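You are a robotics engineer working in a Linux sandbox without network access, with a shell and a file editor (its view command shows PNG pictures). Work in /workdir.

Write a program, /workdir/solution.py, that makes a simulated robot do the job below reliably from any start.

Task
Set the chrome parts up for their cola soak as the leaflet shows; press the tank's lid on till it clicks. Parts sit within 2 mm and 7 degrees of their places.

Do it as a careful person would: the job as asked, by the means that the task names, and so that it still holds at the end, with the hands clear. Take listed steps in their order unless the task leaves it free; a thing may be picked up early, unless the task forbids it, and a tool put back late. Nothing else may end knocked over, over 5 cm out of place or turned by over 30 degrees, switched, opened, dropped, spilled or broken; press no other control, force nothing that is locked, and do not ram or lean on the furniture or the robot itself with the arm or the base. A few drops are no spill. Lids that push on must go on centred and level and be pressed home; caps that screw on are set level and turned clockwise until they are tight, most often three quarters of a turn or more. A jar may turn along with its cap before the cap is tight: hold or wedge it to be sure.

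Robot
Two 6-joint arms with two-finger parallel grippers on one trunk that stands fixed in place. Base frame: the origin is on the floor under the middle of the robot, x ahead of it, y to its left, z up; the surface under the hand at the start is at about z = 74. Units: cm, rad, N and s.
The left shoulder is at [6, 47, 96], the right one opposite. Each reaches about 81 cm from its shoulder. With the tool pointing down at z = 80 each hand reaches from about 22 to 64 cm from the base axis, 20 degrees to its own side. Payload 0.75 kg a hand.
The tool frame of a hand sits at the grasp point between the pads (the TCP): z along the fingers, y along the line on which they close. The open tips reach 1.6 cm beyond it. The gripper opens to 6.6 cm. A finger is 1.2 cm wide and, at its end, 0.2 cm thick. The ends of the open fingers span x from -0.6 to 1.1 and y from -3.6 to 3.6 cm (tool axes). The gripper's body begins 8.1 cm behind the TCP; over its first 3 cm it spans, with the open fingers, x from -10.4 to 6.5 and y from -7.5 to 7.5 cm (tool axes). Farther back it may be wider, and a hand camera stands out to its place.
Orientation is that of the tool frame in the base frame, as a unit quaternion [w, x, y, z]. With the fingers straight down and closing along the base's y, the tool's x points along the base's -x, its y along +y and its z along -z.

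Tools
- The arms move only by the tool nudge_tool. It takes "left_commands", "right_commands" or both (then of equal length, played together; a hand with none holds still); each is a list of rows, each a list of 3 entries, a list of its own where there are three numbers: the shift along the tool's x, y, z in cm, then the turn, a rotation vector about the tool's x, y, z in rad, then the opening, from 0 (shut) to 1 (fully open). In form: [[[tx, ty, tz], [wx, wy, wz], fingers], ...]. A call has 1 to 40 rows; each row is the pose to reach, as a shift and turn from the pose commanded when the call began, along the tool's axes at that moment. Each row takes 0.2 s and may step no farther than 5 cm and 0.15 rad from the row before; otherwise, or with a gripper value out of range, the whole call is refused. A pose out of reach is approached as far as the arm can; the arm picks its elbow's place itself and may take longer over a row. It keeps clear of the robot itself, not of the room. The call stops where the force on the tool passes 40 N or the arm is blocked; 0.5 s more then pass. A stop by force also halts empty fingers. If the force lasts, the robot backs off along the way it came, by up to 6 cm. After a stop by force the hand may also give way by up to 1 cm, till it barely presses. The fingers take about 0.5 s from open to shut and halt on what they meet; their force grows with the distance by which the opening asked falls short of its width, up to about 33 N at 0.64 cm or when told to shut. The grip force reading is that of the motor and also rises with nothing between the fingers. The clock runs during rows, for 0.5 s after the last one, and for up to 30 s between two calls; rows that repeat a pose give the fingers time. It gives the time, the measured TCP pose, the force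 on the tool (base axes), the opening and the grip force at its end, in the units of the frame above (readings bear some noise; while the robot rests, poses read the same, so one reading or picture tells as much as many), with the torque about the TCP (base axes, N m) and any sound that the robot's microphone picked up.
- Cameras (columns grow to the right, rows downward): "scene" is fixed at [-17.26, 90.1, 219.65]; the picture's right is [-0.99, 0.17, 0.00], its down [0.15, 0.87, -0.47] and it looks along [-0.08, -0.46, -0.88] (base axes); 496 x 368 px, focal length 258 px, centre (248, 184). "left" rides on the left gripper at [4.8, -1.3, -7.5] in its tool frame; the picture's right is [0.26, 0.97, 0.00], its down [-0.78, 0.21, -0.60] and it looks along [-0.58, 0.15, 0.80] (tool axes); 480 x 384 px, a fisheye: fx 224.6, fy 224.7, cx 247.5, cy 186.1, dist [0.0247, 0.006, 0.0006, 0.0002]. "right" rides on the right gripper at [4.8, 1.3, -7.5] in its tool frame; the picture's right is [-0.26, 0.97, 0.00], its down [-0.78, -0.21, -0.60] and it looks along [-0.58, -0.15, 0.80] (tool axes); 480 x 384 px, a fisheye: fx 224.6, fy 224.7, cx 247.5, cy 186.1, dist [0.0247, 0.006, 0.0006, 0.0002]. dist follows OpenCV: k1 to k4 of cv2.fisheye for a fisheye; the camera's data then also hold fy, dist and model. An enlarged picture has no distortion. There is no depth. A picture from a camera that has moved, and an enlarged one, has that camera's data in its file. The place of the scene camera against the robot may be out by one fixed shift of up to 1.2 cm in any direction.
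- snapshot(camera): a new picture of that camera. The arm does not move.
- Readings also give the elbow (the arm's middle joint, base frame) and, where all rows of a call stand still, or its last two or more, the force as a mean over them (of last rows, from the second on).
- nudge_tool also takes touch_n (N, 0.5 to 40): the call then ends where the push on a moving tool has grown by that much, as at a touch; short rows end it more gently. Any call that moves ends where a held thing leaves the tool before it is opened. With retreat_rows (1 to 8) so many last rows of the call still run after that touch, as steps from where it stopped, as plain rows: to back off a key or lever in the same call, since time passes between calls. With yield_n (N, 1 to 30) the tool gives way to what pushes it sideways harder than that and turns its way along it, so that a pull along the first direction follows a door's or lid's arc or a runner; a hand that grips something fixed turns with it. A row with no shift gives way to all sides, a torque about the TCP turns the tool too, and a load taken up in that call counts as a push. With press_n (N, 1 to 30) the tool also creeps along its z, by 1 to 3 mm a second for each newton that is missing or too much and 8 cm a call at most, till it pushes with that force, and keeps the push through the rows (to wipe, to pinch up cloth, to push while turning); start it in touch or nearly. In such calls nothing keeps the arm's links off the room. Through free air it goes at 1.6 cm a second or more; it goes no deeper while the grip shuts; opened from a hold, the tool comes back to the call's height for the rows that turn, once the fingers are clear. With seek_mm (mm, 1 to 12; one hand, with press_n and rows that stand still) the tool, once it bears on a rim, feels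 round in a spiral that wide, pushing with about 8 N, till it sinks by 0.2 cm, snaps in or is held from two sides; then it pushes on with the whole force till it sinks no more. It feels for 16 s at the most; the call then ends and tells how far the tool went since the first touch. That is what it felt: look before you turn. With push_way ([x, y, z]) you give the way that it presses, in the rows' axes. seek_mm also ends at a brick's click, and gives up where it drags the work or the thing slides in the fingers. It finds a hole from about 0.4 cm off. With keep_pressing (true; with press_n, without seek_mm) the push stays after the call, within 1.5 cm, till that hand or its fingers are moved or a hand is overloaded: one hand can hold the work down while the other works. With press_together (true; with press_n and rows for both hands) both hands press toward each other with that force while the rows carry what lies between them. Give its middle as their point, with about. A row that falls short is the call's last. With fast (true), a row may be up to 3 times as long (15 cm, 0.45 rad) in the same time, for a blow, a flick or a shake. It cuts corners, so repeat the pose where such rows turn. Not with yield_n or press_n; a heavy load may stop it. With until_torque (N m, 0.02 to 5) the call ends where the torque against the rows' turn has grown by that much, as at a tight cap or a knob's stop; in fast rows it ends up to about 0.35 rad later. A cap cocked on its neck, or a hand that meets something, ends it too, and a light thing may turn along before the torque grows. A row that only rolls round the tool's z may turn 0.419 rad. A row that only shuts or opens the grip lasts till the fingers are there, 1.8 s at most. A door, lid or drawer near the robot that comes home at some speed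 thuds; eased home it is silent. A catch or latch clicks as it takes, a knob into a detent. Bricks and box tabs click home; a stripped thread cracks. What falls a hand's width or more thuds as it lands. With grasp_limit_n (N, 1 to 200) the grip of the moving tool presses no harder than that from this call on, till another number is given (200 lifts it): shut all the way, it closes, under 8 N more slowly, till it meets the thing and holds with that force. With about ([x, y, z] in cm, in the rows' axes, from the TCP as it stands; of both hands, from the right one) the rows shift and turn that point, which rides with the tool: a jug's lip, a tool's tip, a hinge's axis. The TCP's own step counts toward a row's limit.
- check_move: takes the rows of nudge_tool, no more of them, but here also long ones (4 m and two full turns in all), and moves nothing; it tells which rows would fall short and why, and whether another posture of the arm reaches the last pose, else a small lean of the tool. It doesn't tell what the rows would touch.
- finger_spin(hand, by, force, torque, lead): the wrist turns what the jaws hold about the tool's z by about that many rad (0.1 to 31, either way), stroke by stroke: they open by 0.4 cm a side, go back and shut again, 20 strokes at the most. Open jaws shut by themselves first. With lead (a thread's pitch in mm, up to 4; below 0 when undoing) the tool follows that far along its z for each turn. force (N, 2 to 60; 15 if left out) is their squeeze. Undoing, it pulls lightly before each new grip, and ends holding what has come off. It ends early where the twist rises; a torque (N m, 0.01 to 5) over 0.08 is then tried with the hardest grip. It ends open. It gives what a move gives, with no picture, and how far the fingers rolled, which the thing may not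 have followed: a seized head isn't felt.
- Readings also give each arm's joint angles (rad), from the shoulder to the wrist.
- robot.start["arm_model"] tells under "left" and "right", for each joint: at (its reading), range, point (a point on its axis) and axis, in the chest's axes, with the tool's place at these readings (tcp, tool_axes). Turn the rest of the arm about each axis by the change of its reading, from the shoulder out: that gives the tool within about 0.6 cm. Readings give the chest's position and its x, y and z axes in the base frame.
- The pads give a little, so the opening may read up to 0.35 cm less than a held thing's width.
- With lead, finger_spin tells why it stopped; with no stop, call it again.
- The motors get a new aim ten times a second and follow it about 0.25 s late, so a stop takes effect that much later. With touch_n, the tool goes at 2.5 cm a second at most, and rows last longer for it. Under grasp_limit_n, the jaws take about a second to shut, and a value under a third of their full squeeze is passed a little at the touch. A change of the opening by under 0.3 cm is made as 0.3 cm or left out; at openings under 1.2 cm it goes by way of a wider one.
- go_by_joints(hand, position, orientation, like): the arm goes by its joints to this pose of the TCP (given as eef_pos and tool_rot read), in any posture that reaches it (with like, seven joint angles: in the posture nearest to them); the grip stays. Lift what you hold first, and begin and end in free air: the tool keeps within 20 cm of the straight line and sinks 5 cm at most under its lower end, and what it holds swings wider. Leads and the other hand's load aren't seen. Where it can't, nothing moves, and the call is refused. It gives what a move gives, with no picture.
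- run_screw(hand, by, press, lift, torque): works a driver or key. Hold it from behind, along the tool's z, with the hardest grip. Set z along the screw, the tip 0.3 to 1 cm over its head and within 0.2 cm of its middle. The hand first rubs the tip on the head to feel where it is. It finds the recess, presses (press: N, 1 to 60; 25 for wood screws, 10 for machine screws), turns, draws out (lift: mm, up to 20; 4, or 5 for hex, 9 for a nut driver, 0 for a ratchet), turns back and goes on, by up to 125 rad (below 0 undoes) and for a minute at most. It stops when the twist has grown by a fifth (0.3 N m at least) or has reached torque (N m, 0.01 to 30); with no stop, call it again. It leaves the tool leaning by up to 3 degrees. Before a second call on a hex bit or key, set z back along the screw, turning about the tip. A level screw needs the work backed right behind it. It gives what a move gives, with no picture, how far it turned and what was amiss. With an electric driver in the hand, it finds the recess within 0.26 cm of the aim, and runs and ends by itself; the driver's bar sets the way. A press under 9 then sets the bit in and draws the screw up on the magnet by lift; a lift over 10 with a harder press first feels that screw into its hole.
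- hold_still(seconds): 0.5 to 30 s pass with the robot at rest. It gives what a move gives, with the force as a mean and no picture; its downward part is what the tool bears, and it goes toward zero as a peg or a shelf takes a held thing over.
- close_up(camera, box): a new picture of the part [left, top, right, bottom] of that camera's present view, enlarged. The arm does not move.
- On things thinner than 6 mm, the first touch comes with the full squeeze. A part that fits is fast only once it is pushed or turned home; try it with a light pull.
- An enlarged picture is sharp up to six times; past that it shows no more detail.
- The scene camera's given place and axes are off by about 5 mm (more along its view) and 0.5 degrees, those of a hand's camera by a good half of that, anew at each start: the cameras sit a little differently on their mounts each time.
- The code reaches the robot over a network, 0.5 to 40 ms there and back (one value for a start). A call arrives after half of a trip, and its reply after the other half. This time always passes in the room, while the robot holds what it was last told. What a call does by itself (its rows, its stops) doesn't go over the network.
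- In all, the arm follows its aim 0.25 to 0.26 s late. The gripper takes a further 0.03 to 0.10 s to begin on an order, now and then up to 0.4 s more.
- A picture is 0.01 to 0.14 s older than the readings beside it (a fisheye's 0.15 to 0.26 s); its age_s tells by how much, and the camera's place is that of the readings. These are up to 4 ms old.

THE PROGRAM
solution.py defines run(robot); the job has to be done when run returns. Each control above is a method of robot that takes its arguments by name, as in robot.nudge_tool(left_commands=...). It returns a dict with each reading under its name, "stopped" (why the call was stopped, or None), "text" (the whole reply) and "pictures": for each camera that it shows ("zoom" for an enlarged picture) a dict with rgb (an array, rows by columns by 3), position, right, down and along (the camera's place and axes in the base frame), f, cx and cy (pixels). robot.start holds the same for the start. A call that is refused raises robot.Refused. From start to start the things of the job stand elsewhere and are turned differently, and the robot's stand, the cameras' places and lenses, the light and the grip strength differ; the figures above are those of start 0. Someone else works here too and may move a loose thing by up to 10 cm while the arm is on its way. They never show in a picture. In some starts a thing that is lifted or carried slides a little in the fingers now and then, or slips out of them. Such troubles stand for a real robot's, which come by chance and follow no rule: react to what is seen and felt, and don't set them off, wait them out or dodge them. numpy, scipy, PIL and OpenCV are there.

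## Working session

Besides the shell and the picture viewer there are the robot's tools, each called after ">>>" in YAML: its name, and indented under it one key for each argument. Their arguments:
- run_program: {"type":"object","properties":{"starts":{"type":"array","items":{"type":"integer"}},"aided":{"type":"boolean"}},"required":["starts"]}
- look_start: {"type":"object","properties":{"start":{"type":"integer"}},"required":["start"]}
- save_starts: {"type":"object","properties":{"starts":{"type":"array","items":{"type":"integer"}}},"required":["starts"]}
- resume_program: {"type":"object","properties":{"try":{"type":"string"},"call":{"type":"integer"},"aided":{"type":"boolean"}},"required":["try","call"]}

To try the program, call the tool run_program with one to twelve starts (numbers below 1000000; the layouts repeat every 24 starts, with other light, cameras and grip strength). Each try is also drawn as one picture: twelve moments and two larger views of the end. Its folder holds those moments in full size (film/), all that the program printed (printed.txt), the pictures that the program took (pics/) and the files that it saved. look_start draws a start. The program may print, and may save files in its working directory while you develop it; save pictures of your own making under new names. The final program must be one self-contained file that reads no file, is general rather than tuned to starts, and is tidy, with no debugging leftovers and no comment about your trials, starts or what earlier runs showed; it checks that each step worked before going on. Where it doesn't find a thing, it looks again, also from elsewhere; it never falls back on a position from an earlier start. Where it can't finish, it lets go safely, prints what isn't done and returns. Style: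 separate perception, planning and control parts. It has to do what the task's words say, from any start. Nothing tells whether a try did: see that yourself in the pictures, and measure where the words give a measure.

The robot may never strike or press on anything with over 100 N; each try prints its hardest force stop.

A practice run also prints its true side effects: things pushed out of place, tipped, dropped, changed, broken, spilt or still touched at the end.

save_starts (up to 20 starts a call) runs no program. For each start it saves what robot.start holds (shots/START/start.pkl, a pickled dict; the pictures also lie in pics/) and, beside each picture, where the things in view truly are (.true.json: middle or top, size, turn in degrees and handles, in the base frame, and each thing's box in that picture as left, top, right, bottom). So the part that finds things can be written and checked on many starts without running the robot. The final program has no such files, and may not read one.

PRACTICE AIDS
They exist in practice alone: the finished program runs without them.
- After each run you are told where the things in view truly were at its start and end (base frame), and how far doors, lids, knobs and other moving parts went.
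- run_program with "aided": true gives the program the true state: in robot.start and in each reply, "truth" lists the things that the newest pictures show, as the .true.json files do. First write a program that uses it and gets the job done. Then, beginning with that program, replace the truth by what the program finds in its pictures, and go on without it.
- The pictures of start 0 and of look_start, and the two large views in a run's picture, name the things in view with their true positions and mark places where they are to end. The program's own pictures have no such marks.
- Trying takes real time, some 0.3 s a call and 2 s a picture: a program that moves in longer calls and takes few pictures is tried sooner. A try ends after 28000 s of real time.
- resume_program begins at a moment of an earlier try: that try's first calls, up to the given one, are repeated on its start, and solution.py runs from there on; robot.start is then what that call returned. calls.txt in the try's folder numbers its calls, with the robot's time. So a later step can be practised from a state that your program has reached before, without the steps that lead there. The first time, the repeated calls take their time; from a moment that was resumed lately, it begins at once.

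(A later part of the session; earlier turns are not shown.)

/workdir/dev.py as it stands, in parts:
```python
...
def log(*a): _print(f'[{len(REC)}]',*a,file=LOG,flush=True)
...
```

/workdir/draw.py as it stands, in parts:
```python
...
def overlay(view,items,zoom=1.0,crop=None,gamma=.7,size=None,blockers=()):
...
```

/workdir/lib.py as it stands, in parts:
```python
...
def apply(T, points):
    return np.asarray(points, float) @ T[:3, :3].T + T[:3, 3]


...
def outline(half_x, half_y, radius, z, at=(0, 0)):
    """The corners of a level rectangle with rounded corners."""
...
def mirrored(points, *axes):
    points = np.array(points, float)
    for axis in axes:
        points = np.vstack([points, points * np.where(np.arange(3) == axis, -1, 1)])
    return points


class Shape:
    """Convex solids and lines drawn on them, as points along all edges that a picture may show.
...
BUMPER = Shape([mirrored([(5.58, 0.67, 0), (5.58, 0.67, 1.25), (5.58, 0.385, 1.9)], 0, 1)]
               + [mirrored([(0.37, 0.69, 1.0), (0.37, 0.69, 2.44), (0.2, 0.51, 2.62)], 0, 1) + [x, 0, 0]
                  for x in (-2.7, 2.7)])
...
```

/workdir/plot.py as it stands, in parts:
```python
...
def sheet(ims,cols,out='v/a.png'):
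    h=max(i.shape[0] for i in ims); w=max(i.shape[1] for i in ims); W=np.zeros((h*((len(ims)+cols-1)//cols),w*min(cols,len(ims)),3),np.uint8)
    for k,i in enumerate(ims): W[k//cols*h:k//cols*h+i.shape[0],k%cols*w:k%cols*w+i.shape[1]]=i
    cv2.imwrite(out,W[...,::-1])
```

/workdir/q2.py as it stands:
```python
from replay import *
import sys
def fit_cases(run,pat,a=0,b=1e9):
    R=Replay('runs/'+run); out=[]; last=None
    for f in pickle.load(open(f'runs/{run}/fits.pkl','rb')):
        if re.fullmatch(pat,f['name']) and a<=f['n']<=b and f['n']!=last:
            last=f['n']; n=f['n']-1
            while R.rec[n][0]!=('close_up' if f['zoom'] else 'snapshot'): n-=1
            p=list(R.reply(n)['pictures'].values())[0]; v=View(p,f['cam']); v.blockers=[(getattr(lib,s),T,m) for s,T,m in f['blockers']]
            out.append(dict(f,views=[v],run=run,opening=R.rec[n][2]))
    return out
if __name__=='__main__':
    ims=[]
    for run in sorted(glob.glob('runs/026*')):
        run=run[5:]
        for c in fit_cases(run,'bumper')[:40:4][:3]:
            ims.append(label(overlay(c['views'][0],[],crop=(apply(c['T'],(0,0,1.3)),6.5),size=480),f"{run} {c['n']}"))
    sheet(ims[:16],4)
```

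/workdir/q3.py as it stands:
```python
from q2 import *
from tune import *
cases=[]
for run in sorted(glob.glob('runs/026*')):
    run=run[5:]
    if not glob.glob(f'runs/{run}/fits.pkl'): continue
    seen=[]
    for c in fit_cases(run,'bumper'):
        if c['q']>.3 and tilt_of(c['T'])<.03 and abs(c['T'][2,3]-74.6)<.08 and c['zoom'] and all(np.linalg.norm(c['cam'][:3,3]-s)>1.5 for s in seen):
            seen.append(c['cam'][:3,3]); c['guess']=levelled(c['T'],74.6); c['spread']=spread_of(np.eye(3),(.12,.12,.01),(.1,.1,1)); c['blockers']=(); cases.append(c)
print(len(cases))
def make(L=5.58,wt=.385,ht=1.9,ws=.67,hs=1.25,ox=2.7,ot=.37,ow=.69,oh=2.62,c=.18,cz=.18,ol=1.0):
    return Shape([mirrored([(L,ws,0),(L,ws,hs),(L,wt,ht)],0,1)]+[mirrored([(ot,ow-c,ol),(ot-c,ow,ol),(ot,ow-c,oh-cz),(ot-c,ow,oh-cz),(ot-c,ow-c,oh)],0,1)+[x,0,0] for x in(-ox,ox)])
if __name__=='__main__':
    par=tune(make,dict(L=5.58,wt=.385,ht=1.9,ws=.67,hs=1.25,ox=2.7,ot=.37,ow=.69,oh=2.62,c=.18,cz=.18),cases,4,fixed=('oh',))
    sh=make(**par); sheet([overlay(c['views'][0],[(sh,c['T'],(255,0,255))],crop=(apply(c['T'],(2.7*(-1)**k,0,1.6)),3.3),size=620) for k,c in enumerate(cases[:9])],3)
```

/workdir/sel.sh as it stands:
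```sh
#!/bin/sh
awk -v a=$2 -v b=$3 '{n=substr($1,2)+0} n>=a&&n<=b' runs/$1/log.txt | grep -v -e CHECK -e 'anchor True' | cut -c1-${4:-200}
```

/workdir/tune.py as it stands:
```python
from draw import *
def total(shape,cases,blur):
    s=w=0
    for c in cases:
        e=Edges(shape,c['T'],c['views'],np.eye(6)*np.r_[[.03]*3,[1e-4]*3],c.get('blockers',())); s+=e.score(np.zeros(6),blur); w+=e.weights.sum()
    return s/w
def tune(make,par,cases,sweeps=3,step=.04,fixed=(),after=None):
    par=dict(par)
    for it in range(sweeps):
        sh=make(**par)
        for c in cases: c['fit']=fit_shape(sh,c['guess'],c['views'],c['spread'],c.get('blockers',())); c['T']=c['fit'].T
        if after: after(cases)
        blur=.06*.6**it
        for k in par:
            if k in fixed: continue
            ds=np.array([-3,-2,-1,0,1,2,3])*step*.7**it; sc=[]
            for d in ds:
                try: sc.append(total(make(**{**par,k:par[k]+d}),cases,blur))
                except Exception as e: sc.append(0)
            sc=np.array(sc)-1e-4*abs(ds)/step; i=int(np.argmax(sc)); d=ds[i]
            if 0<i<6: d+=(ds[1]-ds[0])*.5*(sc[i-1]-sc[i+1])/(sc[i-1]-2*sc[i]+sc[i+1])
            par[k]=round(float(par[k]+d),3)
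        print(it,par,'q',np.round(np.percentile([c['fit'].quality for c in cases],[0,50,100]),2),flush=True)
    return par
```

View /workdir/v/a.png

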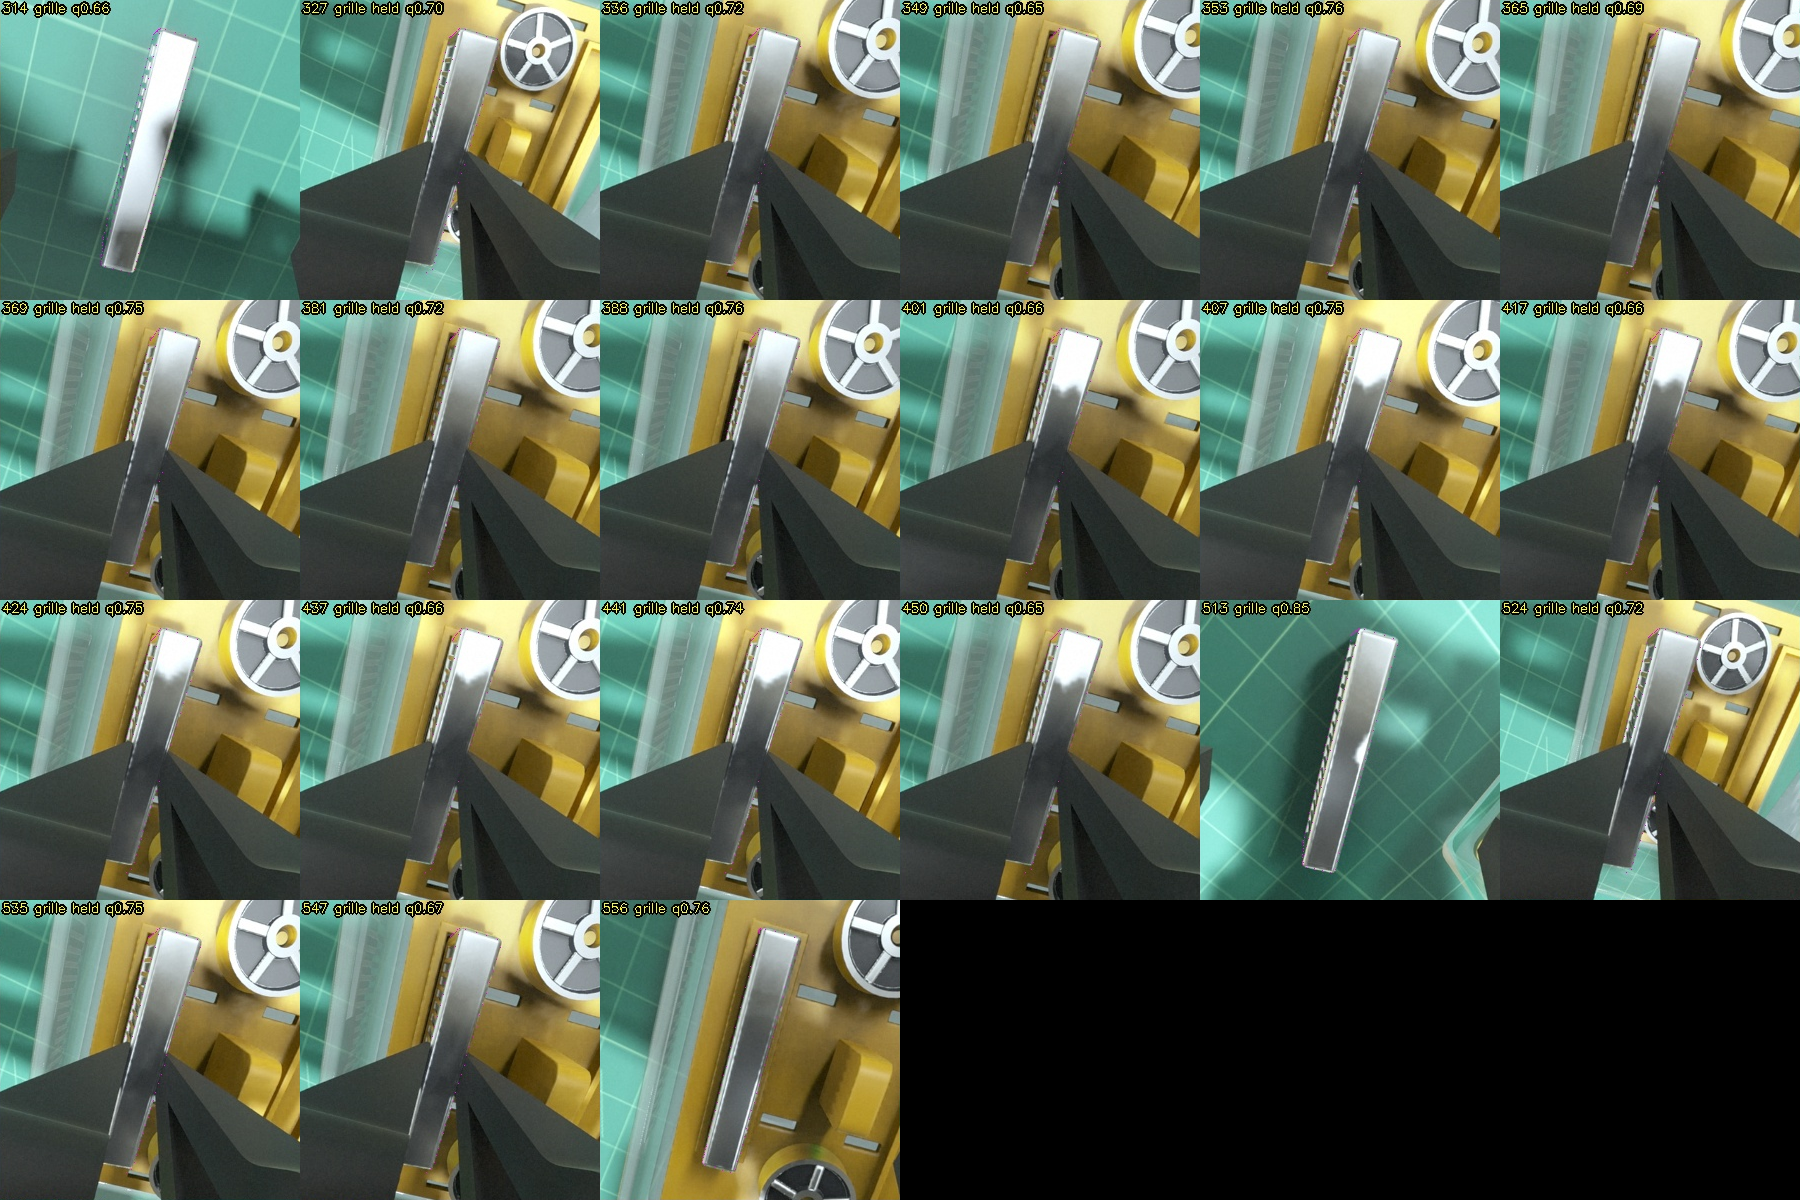

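```bash
cd /workdir; for r in runs/025* runs/026*; do echo == $r; awk '/\] (pick|hand_over) /{f=2; p=$0} /STOP/{print substr($0,1,110)} /fit .* held/{ if(f>0){ if(f==2) s=$1" "$3" "$5" "$8$9" "$10" "$12" "$13" "$14; else print s" || "$5" "$8" "$9" "$10" "$12" "$13" "$14; f--}}' $r/log.txt | head -22; done | cut -c1-150
```

```text
== runs/025_start1
[112] rack q0.63 (0.40.2 -0.3 -0.1 -0.1 0.2 || q0.63 (0.4 0.3 -0.3 -0.2 -0.1 0.2
[154] rim q0.83 (-0.3-0.4 0.2 -0.3 0.1 0.0 || q0.83 (-0.3 -0.5 0.1 -0.3 0.2 0.0
[208] rim q0.73 (0.1-0.1 1.0 0.3 0.3 -0.1 || q0.74 (0.1 -0.2 1.2 0.2 0.3 -0.1
[258] grille q0.59 (-0.2-0.4 -0.4 -0.5 0.7 0.3 || q0.60 (-0.3 -0.8 -0.1 -2.1 1.2 0.2
[308] bumper q0.31 (-0.80.5 -0.4 0.2 1.7 0.1 || q0.31 (-0.9 0.5 -0.6 0.0 1.8 0.1
[364] rack q0.71 (0.30.4 0.0 -0.4 0.0 0.4 || q0.71 (0.3 0.4 -0.0 -0.5 0.0 0.4
[407] lid q0.56 (-0.0-0.5 -0.0 0.1 -0.0 -0.2 || q0.56 (-0.0 -0.5 -0.0 0.1 -0.1 -0.2
[514] funnel q0.69 (0.2-0.1 0.1 0.1 -0.0 -0.1 || q0.69 (0.3 -0.0 0.1 0.2 -0.2 -0.1
== runs/025_start5
[86] grille q0.60 (0.10.7 0.1 1.1 -0.3 0.1 || q0.61 (-1.7 0.6 -0.0 1.7 3.1 -0.6
[144] STOP nudge_tool stopped in row 6 (left hand): the held thing left the tool; the commanded pose is now th
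[210] rack q0.46 (0.3-0.4 -0.3 -0.5 -0.1 0.1 || q0.47 (0.3 -0.4 -0.5 -0.7 -0.1 0.1
[256] rim q0.77 (-0.10.1 0.3 -0.2 -0.2 -0.0 || q0.76 (-0.1 0.1 0.3 -0.1 -0.1 -0.0
[308] rim q0.69 (0.10.8 0.4 -0.1 -0.2 -0.0 || q0.69 (0.1 0.8 0.5 -0.1 -0.2 -0.0
[359] grille q0.65 (0.1-0.1 -0.2 -0.4 0.2 -0.1 || q0.69 (0.0 -0.2 -0.3 -1.8 0.3 -0.0
[411] STOP nudge_tool stopped in row 9 (right hand): the held thing left the tool; the commanded pose is now t
[610] bumper q0.49 (1.70.5 2.1 1.4 -2.3 -1.1 || q0.50 (1.6 0.8 1.8 1.7 -2.5 -1.4
[748] rack q0.56 (-0.1-0.0 0.4 -0.7 0.2 0.3 || q0.56 (-0.1 -0.0 0.4 -0.8 0.2 0.4
[794] rack q0.58 (-0.1-0.0 0.6 -0.4 0.3 0.2 || q0.58 (-0.1 -0.0 0.6 -0.4 0.3 0.2
[838] rack q0.57 (-0.00.2 0.7 -0.5 0.1 0.3 || q0.57 (-0.0 0.3 0.8 -0.5 0.1 0.3
[883] rack q0.57 (-0.10.5 0.2 -0.4 0.1 0.2 || q0.57 (-0.0 0.5 0.2 -0.5 0.1 0.2
[927] rack q0.51 (-0.20.1 0.2 -0.7 0.3 0.2 || q0.51 (-0.2 0.1 0.2 -0.9 0.3 0.3
== runs/025_start9
[87] funnel q0.84 (1.00.2 -0.2 0.6 -1.4 0.1 || q0.84 (1.1 0.1 -0.2 0.5 -1.5 0.1
[120] grille q0.58 (-0.6-0.4 0.1 -0.2 0.5 0.2 || q0.59 (-0.6 -1.1 0.2 -2.0 0.4 -0.2
[179] rack q0.63 (-1.4-0.1 0.3 -0.2 0.3 0.0 || q0.63 (-1.4 -0.1 0.3 -0.2 0.3 0.0
[222] rim q0.72 (-0.3-0.2 0.5 -0.1 0.2 0.0 || q0.72 (-0.3 -0.2 0.5 -0.1 0.2 0.0
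[273] rim q0.69 (0.3-0.5 0.5 -2.3 -0.9 -0.1 || q0.70 (0.3 -0.6 0.7 -2.9 -0.8 -0.1
[319] grille q0.64 (0.2-0.1 0.1 -0.2 -0.0 0.3 || q0.71 (0.6 1.5 -1.6 4.9 -0.9 0.5
[369] bumper q0.48 (0.40.1 -0.5 -0.8 -0.4 -1.0 || q0.51 (0.5 0.8 -1.1 -0.3 -0.6 -1.5
[455] rack q0.67 (0.2-0.1 -0.2 -0.7 -0.0 0.4 || q0.67 (0.2 -0.1 -0.3 -0.8 -0.0 0.4
[499] rack q0.66 (0.1-0.0 -0.5 -0.9 0.1 0.1 || q0.66 (0.0 -0.0 -0.6 -1.1 0.2 0.2
[544] rack q0.66 (0.2-0.0 -0.3 -0.7 -0.1 0.3 || q0.66 (0.2 -0.0 -0.3 -0.8 -0.1 0.3
[589] lid q0.62 (0.40.1 -0.3 0.3 -0.2 -0.1 || q0.62 (0.4 0.1 -0.3 0.4 -0.2 -0.1
[655] funnel q0.84 (-0.1-0.0 -0.3 0.1 0.3 -0.0 || q0.84 (-0.1 0.1 -0.3 0.3 0.4 -0.0
== runs/026_start12
[86] grille q0.82 (0.6-0.6 0.9 -0.6 -0.2 0.2 || q0.83 (0.2 -0.4 1.5 -0.1 0.4 0.3
[118] bumper q0.48 (-0.10.5 0.8 0.4 0.1 -0.8 || q0.49 (-0.2 1.3 2.1 1.2 0.0 -0.7
[173] rack q0.55 (0.3-0.3 -0.4 -0.4 -0.3 0.2 || q0.55 (0.3 -0.3 -0.5 -0.5 -0.3 0.2
[217] rim q0.79 (-0.20.1 0.1 0.1 -0.0 -0.0 || q0.79 (-0.2 0.1 0.2 0.1 -0.0 -0.0
[267] rim q0.76 (-0.20.7 0.3 -0.0 -0.0 -0.0 || q0.77 (-0.3 0.9 0.4 0.1 0.0 -0.1
[315] grille q0.70 (0.6-0.9 0.5 -0.6 -1.0 -0.1 || q0.75 (0.4 0.9 -1.6 4.7 0.2 0.3
[359] bumper q0.34 (0.3-0.2 -0.9 1.2 -0.3 0.4 || q0.36 (0.2 0.1 -1.7 2.6 -0.3 0.2
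[549] bumper q0.34 (0.30.2 -0.8 0.3 -0.5 0.3 || q0.35 (0.2 0.5 -1.5 0.9 -0.6 0.2
[734] STOP nudge_tool stopped in row 16 (left hand): the held thing left the tool; the commanded pose is now t
[807] bumper q0.35 (0.10.6 -0.7 0.5 0.8 0.3 || q0.36 (-0.4 1.0 -3.7 4.5 0.2 -0.7
[895] lid q0.71 (0.1-0.6 0.1 -0.1 -0.1 4.1 || q0.71 (0.1 -0.6 0.1 -0.0 -0.1 4.1
[1008] funnel q0.87 (-1.40.0 0.8 -0.1 0.1 0.0 || q0.87 (-1.8 0.1 0.9 -0.0 0.6 0.0
== runs/026_start2
[83] rim q0.76 (-0.0-0.4 -1.9 1.2 0.9 -0.1 || q0.76 (0.1 -0.4 -2.1 1.3 0.9 -0.1
[115] bumper q0.29 (-0.2-0.4 -0.3 -1.8 -1.3 1.2 || q0.31 (0.6 -2.4 -3.4 -5.1 -2.1 0.7
[172] rack q0.62 (3.10.8 -0.5 0.9 -4.4 0.2 || q0.63 (3.1 0.8 -0.6 1.0 -4.6 0.2
[217] rim q0.79 (-0.2-0.3 0.2 -0.9 -0.0 0.1 || q0.80 (-0.2 -0.4 0.2 -1.0 0.0 0.1
[274] rim q0.78 (0.1-0.4 0.9 0.1 0.4 0.0 || q0.79 (0.2 -0.4 1.0 0.1 0.3 0.0
[327] grille q0.70 (0.60.8 -1.6 0.1 0.0 0.4 || q0.75 (0.8 -0.8 -4.2 -2.7 -0.8 0.6
[524] grille q0.72 (-0.00.3 -0.9 -0.0 0.8 0.4 || q0.74 (0.1 -0.4 -2.5 -1.0 0.4 0.4
[572] bumper q0.32 (-1.1-0.1 -0.5 0.9 2.8 0.0 || q0.35 (-0.3 -2.2 2.0 1.3 3.0 0.4
[629] rack q0.61 (0.1-0.5 0.1 -0.4 -0.2 0.3 || q0.61 (0.1 -0.5 0.2 -0.4 -0.2 0.3
[676] lid q0.62 (0.3-0.4 -0.2 0.0 -0.6 -0.3 || q0.63 (0.3 -0.4 -0.2 0.0 -0.6 -0.3
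[839] lid q0.63 (-0.1-0.6 0.2 -0.2 -0.5 -0.2 || q0.63 (-0.1 -0.6 0.2 -0.2 -0.5 -0.2
[960] funnel q0.71 (-0.80.1 -0.3 0.0 0.7 -0.0 || q0.71 (-1.0 0.2 -0.4 0.1 0.9 -0.0
== runs/026_start22
[83] bumper q0.38 (-0.1-0.1 1.4 0.6 0.8 -0.2 || q0.41 (-0.2 0.7 3.5 4.7 0.5 0.3
[137] rack q0.61 (0.3-0.0 -0.2 -0.5 -0.2 0.3 || q0.61 (0.3 -0.0 -0.2 -0.6 -0.2 0.3
[180] rim q0.71 (-0.3-0.4 0.9 -0.2 -0.0 -0.1 || q0.72 (-0.3 -0.3 1.0 -0.2 -0.0 -0.1
[231] rim q0.76 (0.10.0 0.7 0.1 0.4 0.1 || q0.76 (0.1 0.0 0.8 0.2 0.4 0.1
[284] grille q0.65 (-0.1-0.0 -0.1 -0.1 0.7 0.1 || q0.65 (-0.2 -0.1 -0.1 -0.4 0.7 0.1
[328] bumper q0.30 (0.20.1 -0.0 0.0 -0.3 0.0 || q0.34 (-0.1 1.3 -3.0 3.1 -0.2 -0.2
[386] rack q0.69 (-0.1-0.0 -0.1 -0.9 0.3 0.3 || q0.69 (-0.1 -0.0 -0.2 -1.0 0.3 0.3
[429] rack q0.71 (0.1-0.1 -0.4 -0.7 0.0 0.2 || q0.71 (0.1 -0.1 -0.5 -0.8 0.0 0.2
[473] lid q0.56 (-0.4-0.1 0.2 0.0 -0.1 0.2 || q0.56 (-0.4 -0.1 0.2 0.1 -0.1 0.2
[584] funnel q0.77 (-0.8-0.1 0.9 0.2 -0.4 0.1 || q0.77 (-0.8 0.0 0.9 0.4 -0.4 0.0
== runs/026_start3
== runs/026_start4
[173] grille q0.84 (0.20.5 -0.1 0.1 -0.3 0.5 || q0.84 (0.2 0.8 -0.1 0.7 -0.4 0.4
[201] STOP nudge_tool stopped in row 16 (left hand): the held thing left the tool; the commanded pose is now t
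[388] rack q0.62 (-0.20.0 -0.4 -0.4 0.0 0.2 || q0.62 (-0.2 0.0 -0.5 -0.5 0.0 0.2
[429] rim q0.74 (0.1-0.1 0.9 0.1 -0.0 0.0 || q0.74 (0.1 -0.0 1.1 0.2 -0.0 0.0
[478] rim q0.82 (-0.00.5 -0.1 -0.3 -0.7 0.0 || q0.83 (-0.0 0.5 -0.2 -0.4 -0.7 0.0
[531] grille q0.71 (0.0-0.0 0.4 0.4 -0.2 0.5 || q0.71 (0.0 0.3 0.8 1.2 -0.1 0.4
[720] bumper q0.50 (0.31.0 0.2 -0.3 -1.5 -0.7 || q0.53 (0.2 1.7 -0.5 0.3 -1.8 -1.3
[796] rack q0.69 (-0.30.1 0.2 -0.5 0.3 0.4 || q0.69 (-0.3 0.1 0.2 -0.5 0.3 0.4
[835] rack q0.69 (-0.40.2 0.2 0.0 0.4 0.3 || q0.69 (-0.4 0.2 0.2 -0.0 0.4 0.3
== runs/026_start6
[86] rim q0.70 (-0.8-0.1 1.1 -0.0 0.1 0.0 || q0.71 (-0.8 -0.1 1.3 0.0 0.3 0.0
[119] bumper q0.39 (-0.20.7 0.2 2.1 0.0 0.4 || q0.39 (-0.2 0.8 0.5 2.3 0.3 0.4
[175] rack q0.57 (0.10.4 -0.5 -0.6 0.2 -0.1 || q0.57 (0.1 0.4 -0.5 -0.7 0.2 -0.1
[215] rim q0.76 (-0.3-0.6 0.5 -0.1 0.1 -0.0 || q0.76 (-0.3 -0.6 0.6 -0.1 0.1 -0.0
[267] rim q0.73 (0.00.0 0.4 0.2 0.0 0.0 || q0.73 (0.0 -0.0 0.4 0.2 0.0 0.0
[317] grille q0.74 (0.2-0.0 -1.2 -1.3 0.4 -0.1 || q0.78 (0.2 -0.3 -1.5 -2.2 0.5 -0.0
[365] bumper q0.39 (-0.20.5 0.3 0.5 -0.0 -0.6 || q0.40 (-1.7 1.4 -0.5 1.4 1.7 -0.5
[395] bumper q0.41 (-0.30.4 0.1 0.7 0.0 -0.3 || q0.41 (-0.4 0.4 0.1 0.6 0.1 -0.3
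[424] bumper q0.40 (0.00.4 -0.0 0.4 0.1 -0.8 || q0.40 (0.0 0.4 -0.1 0.4 0.1 -0.8
[457] bumper q0.40 (-0.20.3 0.1 0.7 -0.1 -0.2 || q0.40 (-0.3 0.4 0.1 0.7 -0.1 -0.2
[487] bumper q0.41 (-0.40.4 0.5 0.9 -0.1 0.1 || q0.41 (-0.4 0.4 0.5 0.9 -0.1 0.1
[517] bumper q0.39 (0.40.0 -0.3 1.0 -0.1 -0.2 || q0.39 (0.4 0.0 -0.4 0.9 0.0 -0.2
[545] bumper q0.43 (-0.10.0 -0.2 0.4 0.2 -0.2 || q0.43 (-1.5 1.0 -1.9 1.0 1.2 -0.0
[575] bumper q0.40 (0.20.1 0.4 0.7 -0.4 -0.2 || q0.40 (0.3 0.1 0.5 0.6 -0.4 -0.2
[606] bumper q0.33 (0.8-1.7 -3.0 0.1 -0.7 1.7 || q0.45 (3.4 -2.0 -8.8 -2.6 -7.0 0.6
[636] bumper q0.40 (-0.10.3 -0.0 0.7 -0.2 -0.2 || q0.40 (-0.2 0.3 -0.1 0.7 -0.1 -0.1
[666] bumper q0.41 (0.20.3 -0.1 1.3 -0.3 -0.1 || q0.40 (0.1 0.3 -0.2 1.3 -0.3 -0.1
[695] bumper q0.37 (1.2-0.8 -2.9 -1.2 -2.4 -0.3 || q0.42 (3.1 -1.4 -6.5 -3.4 -6.7 -1.0
[725] bumper q0.43 (-0.00.5 0.1 0.3 -0.0 -0.9 || q0.42 (-0.1 0.5 0.1 0.3 -0.0 -0.8
[755] bumper q0.39 (0.20.2 0.1 0.3 -0.2 -0.5 || q0.40 (0.2 0.2 0.2 0.3 -0.2 -0.5
[785] bumper q0.42 (0.30.2 0.1 1.2 -0.5 0.2 || q0.42 (0.3 0.2 0.1 1.2 -0.5 0.2
[816] bumper q0.42 (-0.00.1 -0.3 0.8 -0.2 0.2 || q0.42 (-1.4 1.0 -2.0 1.3 1.0 0.4
== runs/026_start7
[86] funnel q0.82 (-0.20.4 -0.3 0.3 -0.1 -0.0 || q0.82 (-0.2 0.4 -0.3 0.4 -0.1 -0.0
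[140] rack q0.57 (0.1-0.2 -0.2 -0.6 -0.2 -0.2 || q0.57 (0.1 -0.2 -0.2 -0.6 -0.2 -0.2
[182] rim q0.77 (-0.00.1 0.4 -0.0 0.1 -0.0 || q0.77 (-0.0 0.1 0.4 -0.0 0.1 -0.0
[230] rim q0.72 (-0.1-0.4 0.5 -0.1 0.2 -0.0 || q0.72 (-0.1 -0.4 0.5 -0.2 0.2 -0.0
[278] grille q0.75 (-0.2-0.3 0.3 -0.6 0.4 0.1 || q0.77 (-0.3 -0.7 0.8 -1.7 0.6 0.2
[327] bumper q0.51 (0.40.2 -0.7 0.3 0.7 -0.1 || q0.51 (0.5 0.2 -0.9 0.3 0.7 -0.1
[360] bumper q0.50 (-0.20.3 -0.2 0.6 0.3 0.0 || q0.50 (-0.2 0.3 -0.2 0.6 0.3 0.0
[391] bumper q0.51 (0.00.3 0.1 -0.3 0.1 0.6 || q0.52 (0.0 0.3 0.1 -0.3 0.2 0.6
[423] bumper q0.50 (-0.10.4 0.4 0.8 0.2 0.0 || q0.50 (-0.3 0.4 0.7 0.8 0.4 -0.0
[456] bumper q0.50 (0.00.4 0.1 -0.2 0.2 0.6 || q0.51 (-0.0 0.5 0.2 -0.1 0.2 0.6
[485] bumper q0.50 (-0.30.4 -0.0 -0.1 0.2 0.7 || q0.50 (-0.3 0.4 0.1 -0.1 0.3 0.7
[516] bumper q0.52 (0.40.3 0.1 0.3 0.0 -0.1 || q0.52 (0.4 0.3 0.1 0.3 0.2 -0.1
[549] bumper q0.49 (-0.10.1 0.4 0.1 0.3 0.0 || q0.49 (-0.1 0.1 0.5 0.1 0.4 0.0
[578] bumper q0.50 (-0.10.4 0.4 0.2 0.3 0.3 || q0.50 (-0.1 0.4 0.6 0.3 0.4 0.3
[610] bumper q0.48 (-0.10.1 1.0 -0.5 0.1 0.4 || q0.49 (-0.2 0.1 1.3 -0.5 0.4 0.4
[644] bumper q0.50 (-0.00.3 0.3 0.2 0.3 0.3 || q0.51 (-0.1 0.3 0.5 0.2 0.4 0.2
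[675] bumper q0.51 (-0.20.2 0.2 -0.3 0.4 0.4 || q0.51 (-0.2 0.3 0.3 -0.3 0.5 0.4
[703] bumper q0.51 (0.10.4 0.1 -0.0 0.2 0.5 || q0.51 (0.1 0.4 0.1 0.0 0.3 0.5
[733] bumper q0.50 (0.00.4 0.3 -0.0 0.2 0.5 || q0.50 (-0.0 0.4 0.4 0.0 0.3 0.5
[762] bumper q0.50 (-0.10.3 0.2 0.2 0.4 0.2 || q0.50 (-0.2 0.3 0.4 0.2 0.6 0.2
[792] bumper q0.52 (0.30.2 0.2 0.1 0.2 0.1 || q0.52 (0.3 0.3 0.3 0.2 0.3 0.1
[825] bumper q0.49 (0.20.3 0.5 0.3 0.4 0.1 || q0.50 (0.1 0.3 0.7 0.4 0.6 0.0
== runs/026_start8
[85] bumper q0.41 (-0.40.1 -0.6 -0.5 0.9 -0.5 || q0.41 (-0.6 -0.9 -1.7 -1.4 0.9 -0.4
[114] grille q0.56 (0.5-0.2 -0.8 -0.9 -0.7 0.7 || q0.56 (1.1 0.1 -1.7 0.0 -1.8 0.9
[170] rack q0.51 (0.4-0.0 -0.2 -0.9 -0.6 0.2 || q0.51 (0.4 0.0 -0.3 -1.1 -0.7 0.2
[213] rim q0.59 (-0.20.2 0.4 0.1 0.0 0.2 || q0.59 (-0.2 0.3 0.4 0.2 -0.0 0.2
[249] rim q0.74 (0.2-0.1 0.7 -0.0 0.7 -0.2 || q0.74 (0.2 -0.1 0.8 -0.1 0.7 -0.2
[300] rim q0.67 (0.80.2 -1.1 -0.4 0.2 -0.3 || q0.67 (1.1 0.5 -1.0 -0.7 0.5 -0.4
[380] grille q0.58 (0.2-0.2 -0.9 0.2 0.7 -0.5 || q0.68 (0.5 -1.5 -2.7 -3.5 -0.0 -0.6
[431] bumper q0.50 (0.8-1.0 0.0 0.1 -1.7 -0.2 || q0.51 (0.8 -1.1 0.2 0.1 -1.8 -0.2
[485] rack q0.61 (0.10.0 0.5 -0.2 0.2 -0.1 || q0.61 (0.1 0.0 0.5 -0.3 0.2 -0.1
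[528] rack q0.64 (0.20.1 0.6 0.1 0.0 -0.3 || q0.63 (0.2 0.1 0.6 0.1 0.0 -0.3
[572] lid q0.68 (0.30.2 -0.1 -0.1 -0.3 0.2 || q0.68 (0.3 0.2 -0.1 -0.1 -0.3 0.2
[659] funnel q0.72 (0.2-0.3 0.1 0.2 -0.2 0.0 || q0.73 (0.2 -0.2 0.1 0.3 -0.2 0.0
```

```bash
cd /workdir; ./sel.sh 026_start2 676 945 200 | grep -v -e settle | awk '/fit lid held/{if(n++%2)next}1' | cut -c1-220 | head -110
```

```text
[676] anchor False (0.0 0.0 0.0 mm; 0.0 0.0 0.0 deg)
[676] fit lid held q0.62 seen 81 (0.3 -0.4 -0.2 mm; 0.0 -0.6 -0.3 deg)
[677] fit rack q0.40 seen 70 (-1.7 1.3 0.7 mm; 0.3 -0.1 -0.0 deg)
[686] fit lid held q0.61 seen 81 (0.0 -0.1 0.0 mm; 0.2 0.1 0.0 deg)
[687] fit rack q0.36 seen 63 (2.0 -1.4 -0.6 mm; -0.1 0.1 0.0 deg)
[702] sunk 0.45 0.7 -0.1 14.9 | -0.3 0.3 12.2 | -0.2 0.0 11.1 | -0.0 -0.2 10.6 | -0.4 -0.4 8.3 p2.6 F1 | 0.8 1.8 7.8 p0.6 F2 | -0.2 1.1 6.6 p3.2 F2 | 0.0 1.1 5.8 p1.2 F3 | 0.1 1.0 5.6 | 0.1 1.2 5.5 p2
[703] pushed (0.4 0.6 0.6 mm; -0.2 -0.2 0.6 deg) z 83.41 [-0.3 -1.4  5.9]
[704] pushed (2.0 -0.7 0.8 mm; -0.4 -0.6 0.7 deg) z 83.40 [-0.1 -1.6  8.4]
[705] pushed (3.2 -1.1 0.5 mm; -0.5 -1.0 0.6 deg) z 83.41 [-1.5 -3.1  6.7]
[706] pushed (2.8 -1.2 0.6 mm; -0.5 -0.7 0.7 deg) z 83.44 [-0.4 -3.4  2.6]
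[709] sunk 0.49 -0.0 0.8 5.2 | 0.2 0.8 5.0 p2.6 F2 | 0.1 0.8 4.9 p5.2 F5
[711] fit lid held q0.62 seen 80 (-0.8 -0.2 0.1 mm; -0.1 2.1 -0.5 deg)
[712] fit rack q0.44 seen 63 (0.0 -0.1 -0.4 mm; 0.0 0.1 -0.0 deg)
[718] fit lid held q0.67 seen 80 (-0.6 -0.0 0.0 mm; 0.0 1.5 -0.1 deg)
[719] fit rack q0.47 seen 62 (-0.0 -0.1 -0.1 mm; 0.0 0.1 -0.1 deg)
[733] sunk 0.56 1.3 1.8 17.5 | -0.0 0.4 14.7 p2.6 F1 | -0.3 -0.5 10.7 p0.6 F1 | -0.2 -0.2 9.2 | -0.1 1.4 7.9 | 0.4 0.8 7.0 | 0.6 1.0 5.9 | 0.7 1.0 5.8 | 0.6 0.7 5.5 p2.6 F2 | 1.0 0.5 5.6 p5.2 F5
[734] pushed (-0.2 1.3 0.4 mm; 0.3 0.1 0.1 deg) z 83.33 [-2.6 -2.9  3.3]
[735] pushed (-1.6 2.4 0.5 mm; 0.2 -0.0 0.3 deg) z 83.35 [1.2 2.3 5. ]
[736] pushed (-2.1 2.6 -0.8 mm; 0.2 -0.1 0.3 deg) z 83.23 [-1.8 -1.2  4.9]
[737] pushed (-2.2 2.8 0.8 mm; 0.2 0.2 0.3 deg) z 83.27 [-0.8 -1.5  4.8]
[741] sunk 0.40 -0.4 1.2 6.4 | -0.9 0.8 6.0 p2.6 F4 | -1.5 1.0 4.3 p5.2 F6 | -0.8 1.6 4.0 p3.2 F8
[743] fit lid held q0.65 seen 80 (-0.1 -0.8 0.4 mm; -1.8 -0.1 -1.1 deg)
[744] fit rack q0.47 seen 60 (0.0 -0.0 -0.0 mm; 0.1 -0.0 0.0 deg)
[753] pressed -0.7 2.4 4.3 p6.0 F8 | -0.8 2.5 4.0 p10.0 F12 | -0.7 2.5 3.9 p14.0 F14 | -0.8 2.7 3.9 p18.0 F18 | -0.9 2.8 3.8 p22.0 F18 | -1.0 2.8 3.7 p26.0 F22 | -1.0 3.0 3.7 p30.0 F25 | -1.0 2.9 3.5 
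[753] put_away right lid
[762] sunk -0.10 0.4 0.9 3.0 | -0.4 0.3 0.2 | -0.4 0.3 0.1 | -0.6 0.3 -0.6 p2.6 F4 | -1.0 0.3 -1.0 p0.6 F3
[762] release right lid
[767] take_stock
[813] STOCK ack(44.5 3.6 77.4 -80/0) lid(56.9 -14.9 76.0 60/0) nel(34.6 -4.7 76.6 -0/3) ank(44.6 3.5 77.6 -80/0) and(44.7 -25.4 75.6 -0/0) rim(45.3 -1.1 76.4 -80/0) rim(43.7 8.2 76.4 -95/0) lle(48.0 4
[813] STATE ack(-0.06 -0.03 0.53 -0/0) rim(4.72 -0.04 0.41 -0/0) rim(-4.70 0.03 0.42 -15/0) lle(0.04 3.58 0.41 -1/0) per(0.10 -3.70 0.41 -0/0)
[813] check_load
[818] fit tank q0.69 seen 94 (-0.8 -0.3 0.3 mm; -0.3 -0.0 -0.3 deg)
[819] fit rack q0.62 seen 148 (0.2 0.0 0.3 mm; 0.1 -0.3 -0.1 deg)
[820] fit rim q0.79 seen 24 (-0.0 0.1 0.1 mm; -0.1 -0.0 -0.0 deg)
[821] fit rim q0.74 seen 24 (-0.1 -0.0 0.2 mm; 0.0 -0.0 0.0 deg)
[822] fit grille q0.67 seen 13 (-0.0 -0.0 0.1 mm; -0.1 -0.0 0.1 deg)
[823] fit bumper q0.37 seen 49 (0.0 -0.1 0.1 mm; -0.0 0.2 -0.1 deg)
[823] STATE ack(-0.06 -0.00 0.53 -0/0) rim(4.72 -0.04 0.41 -0/0) rim(-4.69 0.02 0.42 -15/0) lle(0.04 3.58 0.41 -1/0) per(0.11 -3.70 0.41 -0/0)
[823] pick right lid 1.5 tilt 28
[829] fit lid q0.79 seen 95 (1.7 0.6 -0.2 mm; 0.1 -0.1 0.4 deg)
[834] close_lid right lid lid
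[839] fit lid held q0.63 seen 80 (-0.1 -0.6 0.2 mm; -0.2 -0.5 -0.2 deg)
[840] fit rack q0.43 seen 56 (0.2 -0.1 -0.1 mm; 0.1 0.1 0.1 deg)
[847] fit lid held q0.62 seen 81 (0.1 -0.1 0.0 mm; 0.1 0.1 0.0 deg)
[848] fit rack q0.41 seen 57 (-0.0 -0.1 -0.1 mm; 0.1 -0.1 0.0 deg)
[860] sunk 0.77 0.3 -0.1 15.4 | -0.4 -0.1 12.8 p2.6 F-0 | 1.0 0.4 10.2 p0.6 F1 | 0.6 0.8 9.6 | 0.8 1.1 9.3 | 0.4 1.2 9.3 p2.6 F1 | -0.9 1.3 7.8 p5.2 F3 | -0.7 1.6 7.7 p3.2 F5
[861] pushed (1.2 0.8 0.6 mm; -0.2 -0.3 -0.1 deg) z 83.63 [ 0.3  1.2 10.1]
[862] pushed (2.7 -0.0 0.4 mm; -0.4 -0.2 -0.0 deg) z 83.62 [0.5 0.8 9. ]
[863] pushed (3.9 -1.2 0.4 mm; -0.1 -0.4 -0.1 deg) z 83.63 [-1.1 -2.4  6. ]
[864] pushed (3.5 -0.9 0.5 mm; 0.1 -0.2 -0.1 deg) z 83.64 [1.9 1.5 3.4]
[868] sunk 0.79 0.3 0.7 8.5 | 0.2 0.8 8.7 p2.6 F2 | -0.1 1.0 8.4 p5.2 F4 | -0.2 1.0 7.9 p7.8 F12
[870] fit lid held q0.64 seen 80 (0.2 0.1 0.1 mm; 0.6 -0.6 -1.0 deg)
[871] fit rack q0.44 seen 58 (0.1 0.1 -0.1 mm; 0.1 0.0 -0.0 deg)
[874] fit lid held q0.65 seen 80 (-0.1 0.1 0.0 mm; 0.2 0.4 -0.1 deg)
[875] fit rack q0.48 seen 67 (-0.1 -0.1 0.0 mm; -0.0 0.1 -0.0 deg)
[888] sunk 0.44 -0.1 -0.5 15.1 | -0.3 -0.6 10.9 | 0.5 0.5 10.4 | 1.2 -0.1 7.8 p2.6 F1 | 1.4 -0.6 5.3 p0.6 F1 | 1.0 0.9 6.0 | 0.8 0.7 5.7 p2.6 F3 | 1.1 0.4 4.8 p5.2 F5 | 1.6 0.9 4.4 p3.2 F5
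[889] pushed (0.6 2.7 -0.2 mm; -0.1 -0.2 0.1 deg) z 83.14 [0.9 3.7 9.4]
[890] pushed (-0.9 3.4 0.5 mm; 0.5 0.0 0.2 deg) z 83.16 [-1.  -1.8  5.4]
[891] pushed (-2.0 4.1 0.5 mm; 0.2 -0.3 0.2 deg) z 83.17 [-1.7 -1.2  5.1]
[892] pushed (-1.9 3.9 0.1 mm; 0.2 -0.4 0.2 deg) z 83.14 [-0.1  1.   7.7]
[895] sunk 0.48 -0.4 1.2 5.9 | -1.4 0.9 4.7 p2.6 F2 | -0.9 1.1 4.8 p0.6 F7
[897] fit lid held q0.64 seen 80 (0.0 -0.5 0.3 mm; -1.2 -0.4 -1.1 deg)
[898] fit rack q0.47 seen 61 (0.1 0.1 -0.0 mm; 0.1 0.0 -0.0 deg)
[903] fit lid held q0.68 seen 80 (-0.1 -0.3 0.1 mm; -0.7 0.3 -0.2 deg)
[904] fit rack q0.44 seen 63 (-0.1 -0.2 0.0 mm; 0.1 -0.0 -0.1 deg)
[917] sunk 0.79 -0.4 0.5 15.2 | -0.2 0.0 13.6 | -0.4 -0.5 10.7 | -0.0 -0.0 9.2 | 0.2 0.4 9.0 | 0.2 0.7 8.3 p2.6 F1 | 0.2 0.7 8.2 p0.6 F3 | 0.5 0.9 8.3 p3.2 F4 | 0.4 0.9 7.9 p5.8 F11
[918] pushed (-0.3 -0.1 0.4 mm; -0.0 0.2 -0.2 deg) z 83.49 [-4.2 -7.6  5.3]
[919] pushed (0.3 -0.7 -1.6 mm; -0.1 0.0 -0.3 deg) z 83.28 [-3.4 -4.3 -1.2]
[920] pushed (-1.1 -1.2 -2.7 mm; -0.6 0.2 -0.1 deg) z 82.95 [-2.  -3.6  1.9]
[921] pushed (-0.8 -1.0 -0.1 mm; -0.5 0.1 0.1 deg) z 82.89 [-3.9 -5.8  5.4]
[924] sunk 0.15 -0.8 0.2 2.3 | -0.9 0.3 1.5 p2.6 F8 | -0.9 0.2 1.5 p0.6 F6
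[926] fit lid held q0.64 seen 80 (-0.3 0.1 0.1 mm; 0.4 0.7 -0.1 deg)
[927] fit rack q0.46 seen 60 (0.1 -0.0 -0.1 mm; 0.0 0.0 -0.0 deg)
[933] TEXT heard: snap
[933] pressed -0.2 0.5 1.6 p6.0 F6 | -0.1 0.6 1.0 p10.0 F11 | -0.1 0.7 1.0 p14.0 F15 | -0.2 0.7 0.9 p18.0 F18 | -0.2 0.7 0.8 p22.0 F20 | -0.6 0.3 -0.0 p26.0 F22
[933] release right lid tank
[941] fit rack q0.38 seen 130 (-0.1 0.0 0.0 mm; -0.1 -0.1 0.0 deg)
[942] fit lid q0.66 seen 96 (-0.3 -0.3 0.2 mm; 0.3 -0.4 0.1 deg)
[942] STATE ack(-0.06 -0.00 0.53 -0/0) lid(0.02 -0.03 5.42 -180/0) rim(4.72 -0.04 0.41 -0/0) rim(-4.69 0.02 0.42 -15/0) lle(0.04 3.58 0.41 -1/0) per(0.11 -3.70 0.41 -0/0)
[942] pick left funnel 0.4 tilt 15
```

```bash
cd /workdir; cat > ins.sh <<'E'
#!/bin/sh
# sink results per insertion
for r in "$@"; do echo -n "$r: "; awk '/\] (insert|close_lid) /{printf " | %s",substr($4,1,3); f=1} /\] (release|put_away)/{if(f&&$2=="put_away")printf " FAIL"; f=0} /\] sunk/{if(f)printf " %s",$3} /STOP/{printf " STOP"}END{print ""}' $r/log.txt; done
E
chmod +x ins.sh; ./ins.sh runs/025* runs/026*
```

```text
runs/025_start1:  | rac 0.27 | rim 0.35 | rim 0.39 | gri 0.36 | bum 0.12 | rac 0.32 | lid 1.13 1.13 1.10 1.15 1.12 0.99 | fun 0.32
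runs/025_start5:  | rac STOP FAIL | rac 0.31 | rim 0.34 | rim 0.41 | gri 0.29 | bum STOP FAIL | bum 0.95 0.90 0.89 0.33 0.45 | rac 0.32 | rac 0.28 | rac 0.33 | rac 0.29 | rac 0.29
runs/025_start9:  | rac 0.35 | rim 0.33 | rim 0.44 | gri 0.19 | bum 0.14 | rac 0.24 | rac 0.20 | rac 0.21 | lid 0.97 0.43 | fun 0.38
runs/026_start12:  | rac 0.02 | rim 0.09 | rim 0.04 | gri 0.04 | bum -0.09 0.66 0.79 0.18 0.67 0.74 0.75 FAIL | bum 0.06 0.23 0.87 0.81 0.84 0.89 1.05 FAIL | bum STOP FAIL | bum 0.44 0.17 -0.05 | lid 0.80 0.69 0.81 0.80 0.80 0.13 | fun 0.05
runs/026_start2:  | rac 0.05 | rim 0.05 | rim 0.07 | gri 0.32 0.29 0.28 0.59 0.61 0.55 0.59 FAIL | gri 0.22 | bum -0.21 | rac 0.01 | lid 0.45 0.49 0.56 0.40 FAIL | lid 0.77 0.79 0.44 0.48 0.79 0.15 | fun 0.06
runs/026_start22:  | rac 0.02 | rim 0.07 | rim 0.13 | gri 0.04 | bum -0.03 | rac -0.03 | rac -0.03 | lid 0.68 0.71 0.69 0.71 0.75 0.20 | fun 0.02
runs/026_start3: 
runs/026_start4:  STOP | rac 0.01 | rim 0.06 | rim 0.10 | gri 0.04 | bum 0.11 | rac 0.06 | rac 0.04
runs/026_start6:  | rac -0.02 | rim 0.02 | rim 0.11 | gri 0.13 STOP
runs/026_start7:  | rac -0.04 | rim 0.06 | rim 0.06 | gri 0.03
runs/026_start8:  | rac -0.03 | rim 0.07 | rim 0.07 | gri -0.05 | bum 0.11 | rac 0.10 | rac 0.08 | lid 0.85 0.87 0.83 0.17 | fun 0.04
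```

```bash
cd /workdir; cp -r src src_bak2; cat > q4.py <<'E'
from q3 import *
def make(L=5.58,wt=.405,ht=1.9,ws=.69,hs=1.33,ox=2.7,ot=.4,ow=.71,oh=2.7,r=.3,rz=.3):
    return Shape([mirrored([(L,ws,0),(L,ws,hs),(L,wt,ht)],0,1)]+[np.vstack([outline(ot-i,ow-i,r-i,z,(x,0)) for i,z in((0,1.2),(0,oh-rz),(.3*r,oh-.3*rz),(.85*r,oh))]) for x in(-ox,ox)])
par=tune(make,dict(L=5.58,wt=.405,ht=1.9,ws=.69,hs=1.33,ox=2.7,ot=.4,ow=.71,oh=2.7,r=.3,rz=.3),cases,4,step=.03,fixed=('oh',))
sh=make(**par); print(len(sh.points),len(BUMPER.points)); sheet([overlay(c['views'][0],[(sh,c['T'],(255,0,255))],crop=(apply(c['T'],(2.7*(-1)**k,0,1.6)),2.),size=400) for k,c in enumerate(cases[:8])],4)
E
time python3 q4.py; cat d3.py
```

```text
12
0 {'L': 5.554, 'wt': 0.408, 'ht': 1.891, 'ws': 0.688, 'hs': 1.33, 'ox': 2.701, 'ot': 0.413, 'ow': 0.711, 'oh': 2.7, 'r': 0.244, 'rz': 0.33} q [0.41 0.53 0.6 ]
1 {'L': 5.56, 'wt': 0.409, 'ht': 1.898, 'ws': 0.688, 'hs': 1.339, 'ox': 2.685, 'ot': 0.402, 'ow': 0.681, 'oh': 2.7, 'r': 0.257, 'rz': 0.336} q [0.43 0.54 0.65]
2 {'L': 5.565, 'wt': 0.409, 'ht': 1.908, 'ws': 0.689, 'hs': 1.342, 'ox': 2.691, 'ot': 0.406, 'ow': 0.687, 'oh': 2.7, 'r': 0.256, 'rz': 0.33} q [0.43 0.56 0.66]
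3 {'L': 5.567, 'wt': 0.409, 'ht': 1.929, 'ws': 0.689, 'hs': 1.343, 'ox': 2.691, 'ot': 0.404, 'ow': 0.691, 'oh': 2.7, 'r': 0.261, 'rz': 0.335} q [0.43 0.56 0.66]
614 380
from replay import *
import sys
arms,B,views,tr,off=first_survey(sys.argv[1]); O=Overhead(views,B)
known=[]; ims=[]
for k in (rack_kind,lid_kind,funnel_kind,tank_kind,stand_kind,rim_kind,grille_kind,bumper_kind):
    F=candidates(O,B,k,known)
    near=lambda T:min((np.linalg.norm(apply(T,k.body.middle)[:2]-off-t['centre'][:2]),t['name'].split()[-1]) for t in tr)
    print(k.name,' | '.join(f"{f.quality:.2f} s{f.seen:.0f} r{f.T[2,2]:.0f} {near(f.T)[1][:4]+' %.1f'%near(f.T)[0] if near(f.T)[0]<4 else f.T[:2,3].round()}" for f in F[:6]))
    if k.colour!='grey': known.append(Thing(k,F[0].T))
    if k.name in sys.argv[2:]:
        for f in F[:4]: ims+=[label(overlay(v,[(k.shape,f.T,(255,0,255))],crop=(apply(f.T,k.shape.middle),k.shape.radius*1.3),size=220),'%.2f'%f.quality) for v in clearest_views(views,k.shape,f.T,4)]
if ims: sheet(ims,8)
real	0m22.847s
user	0m22.703s
sys	0m0.231s
```

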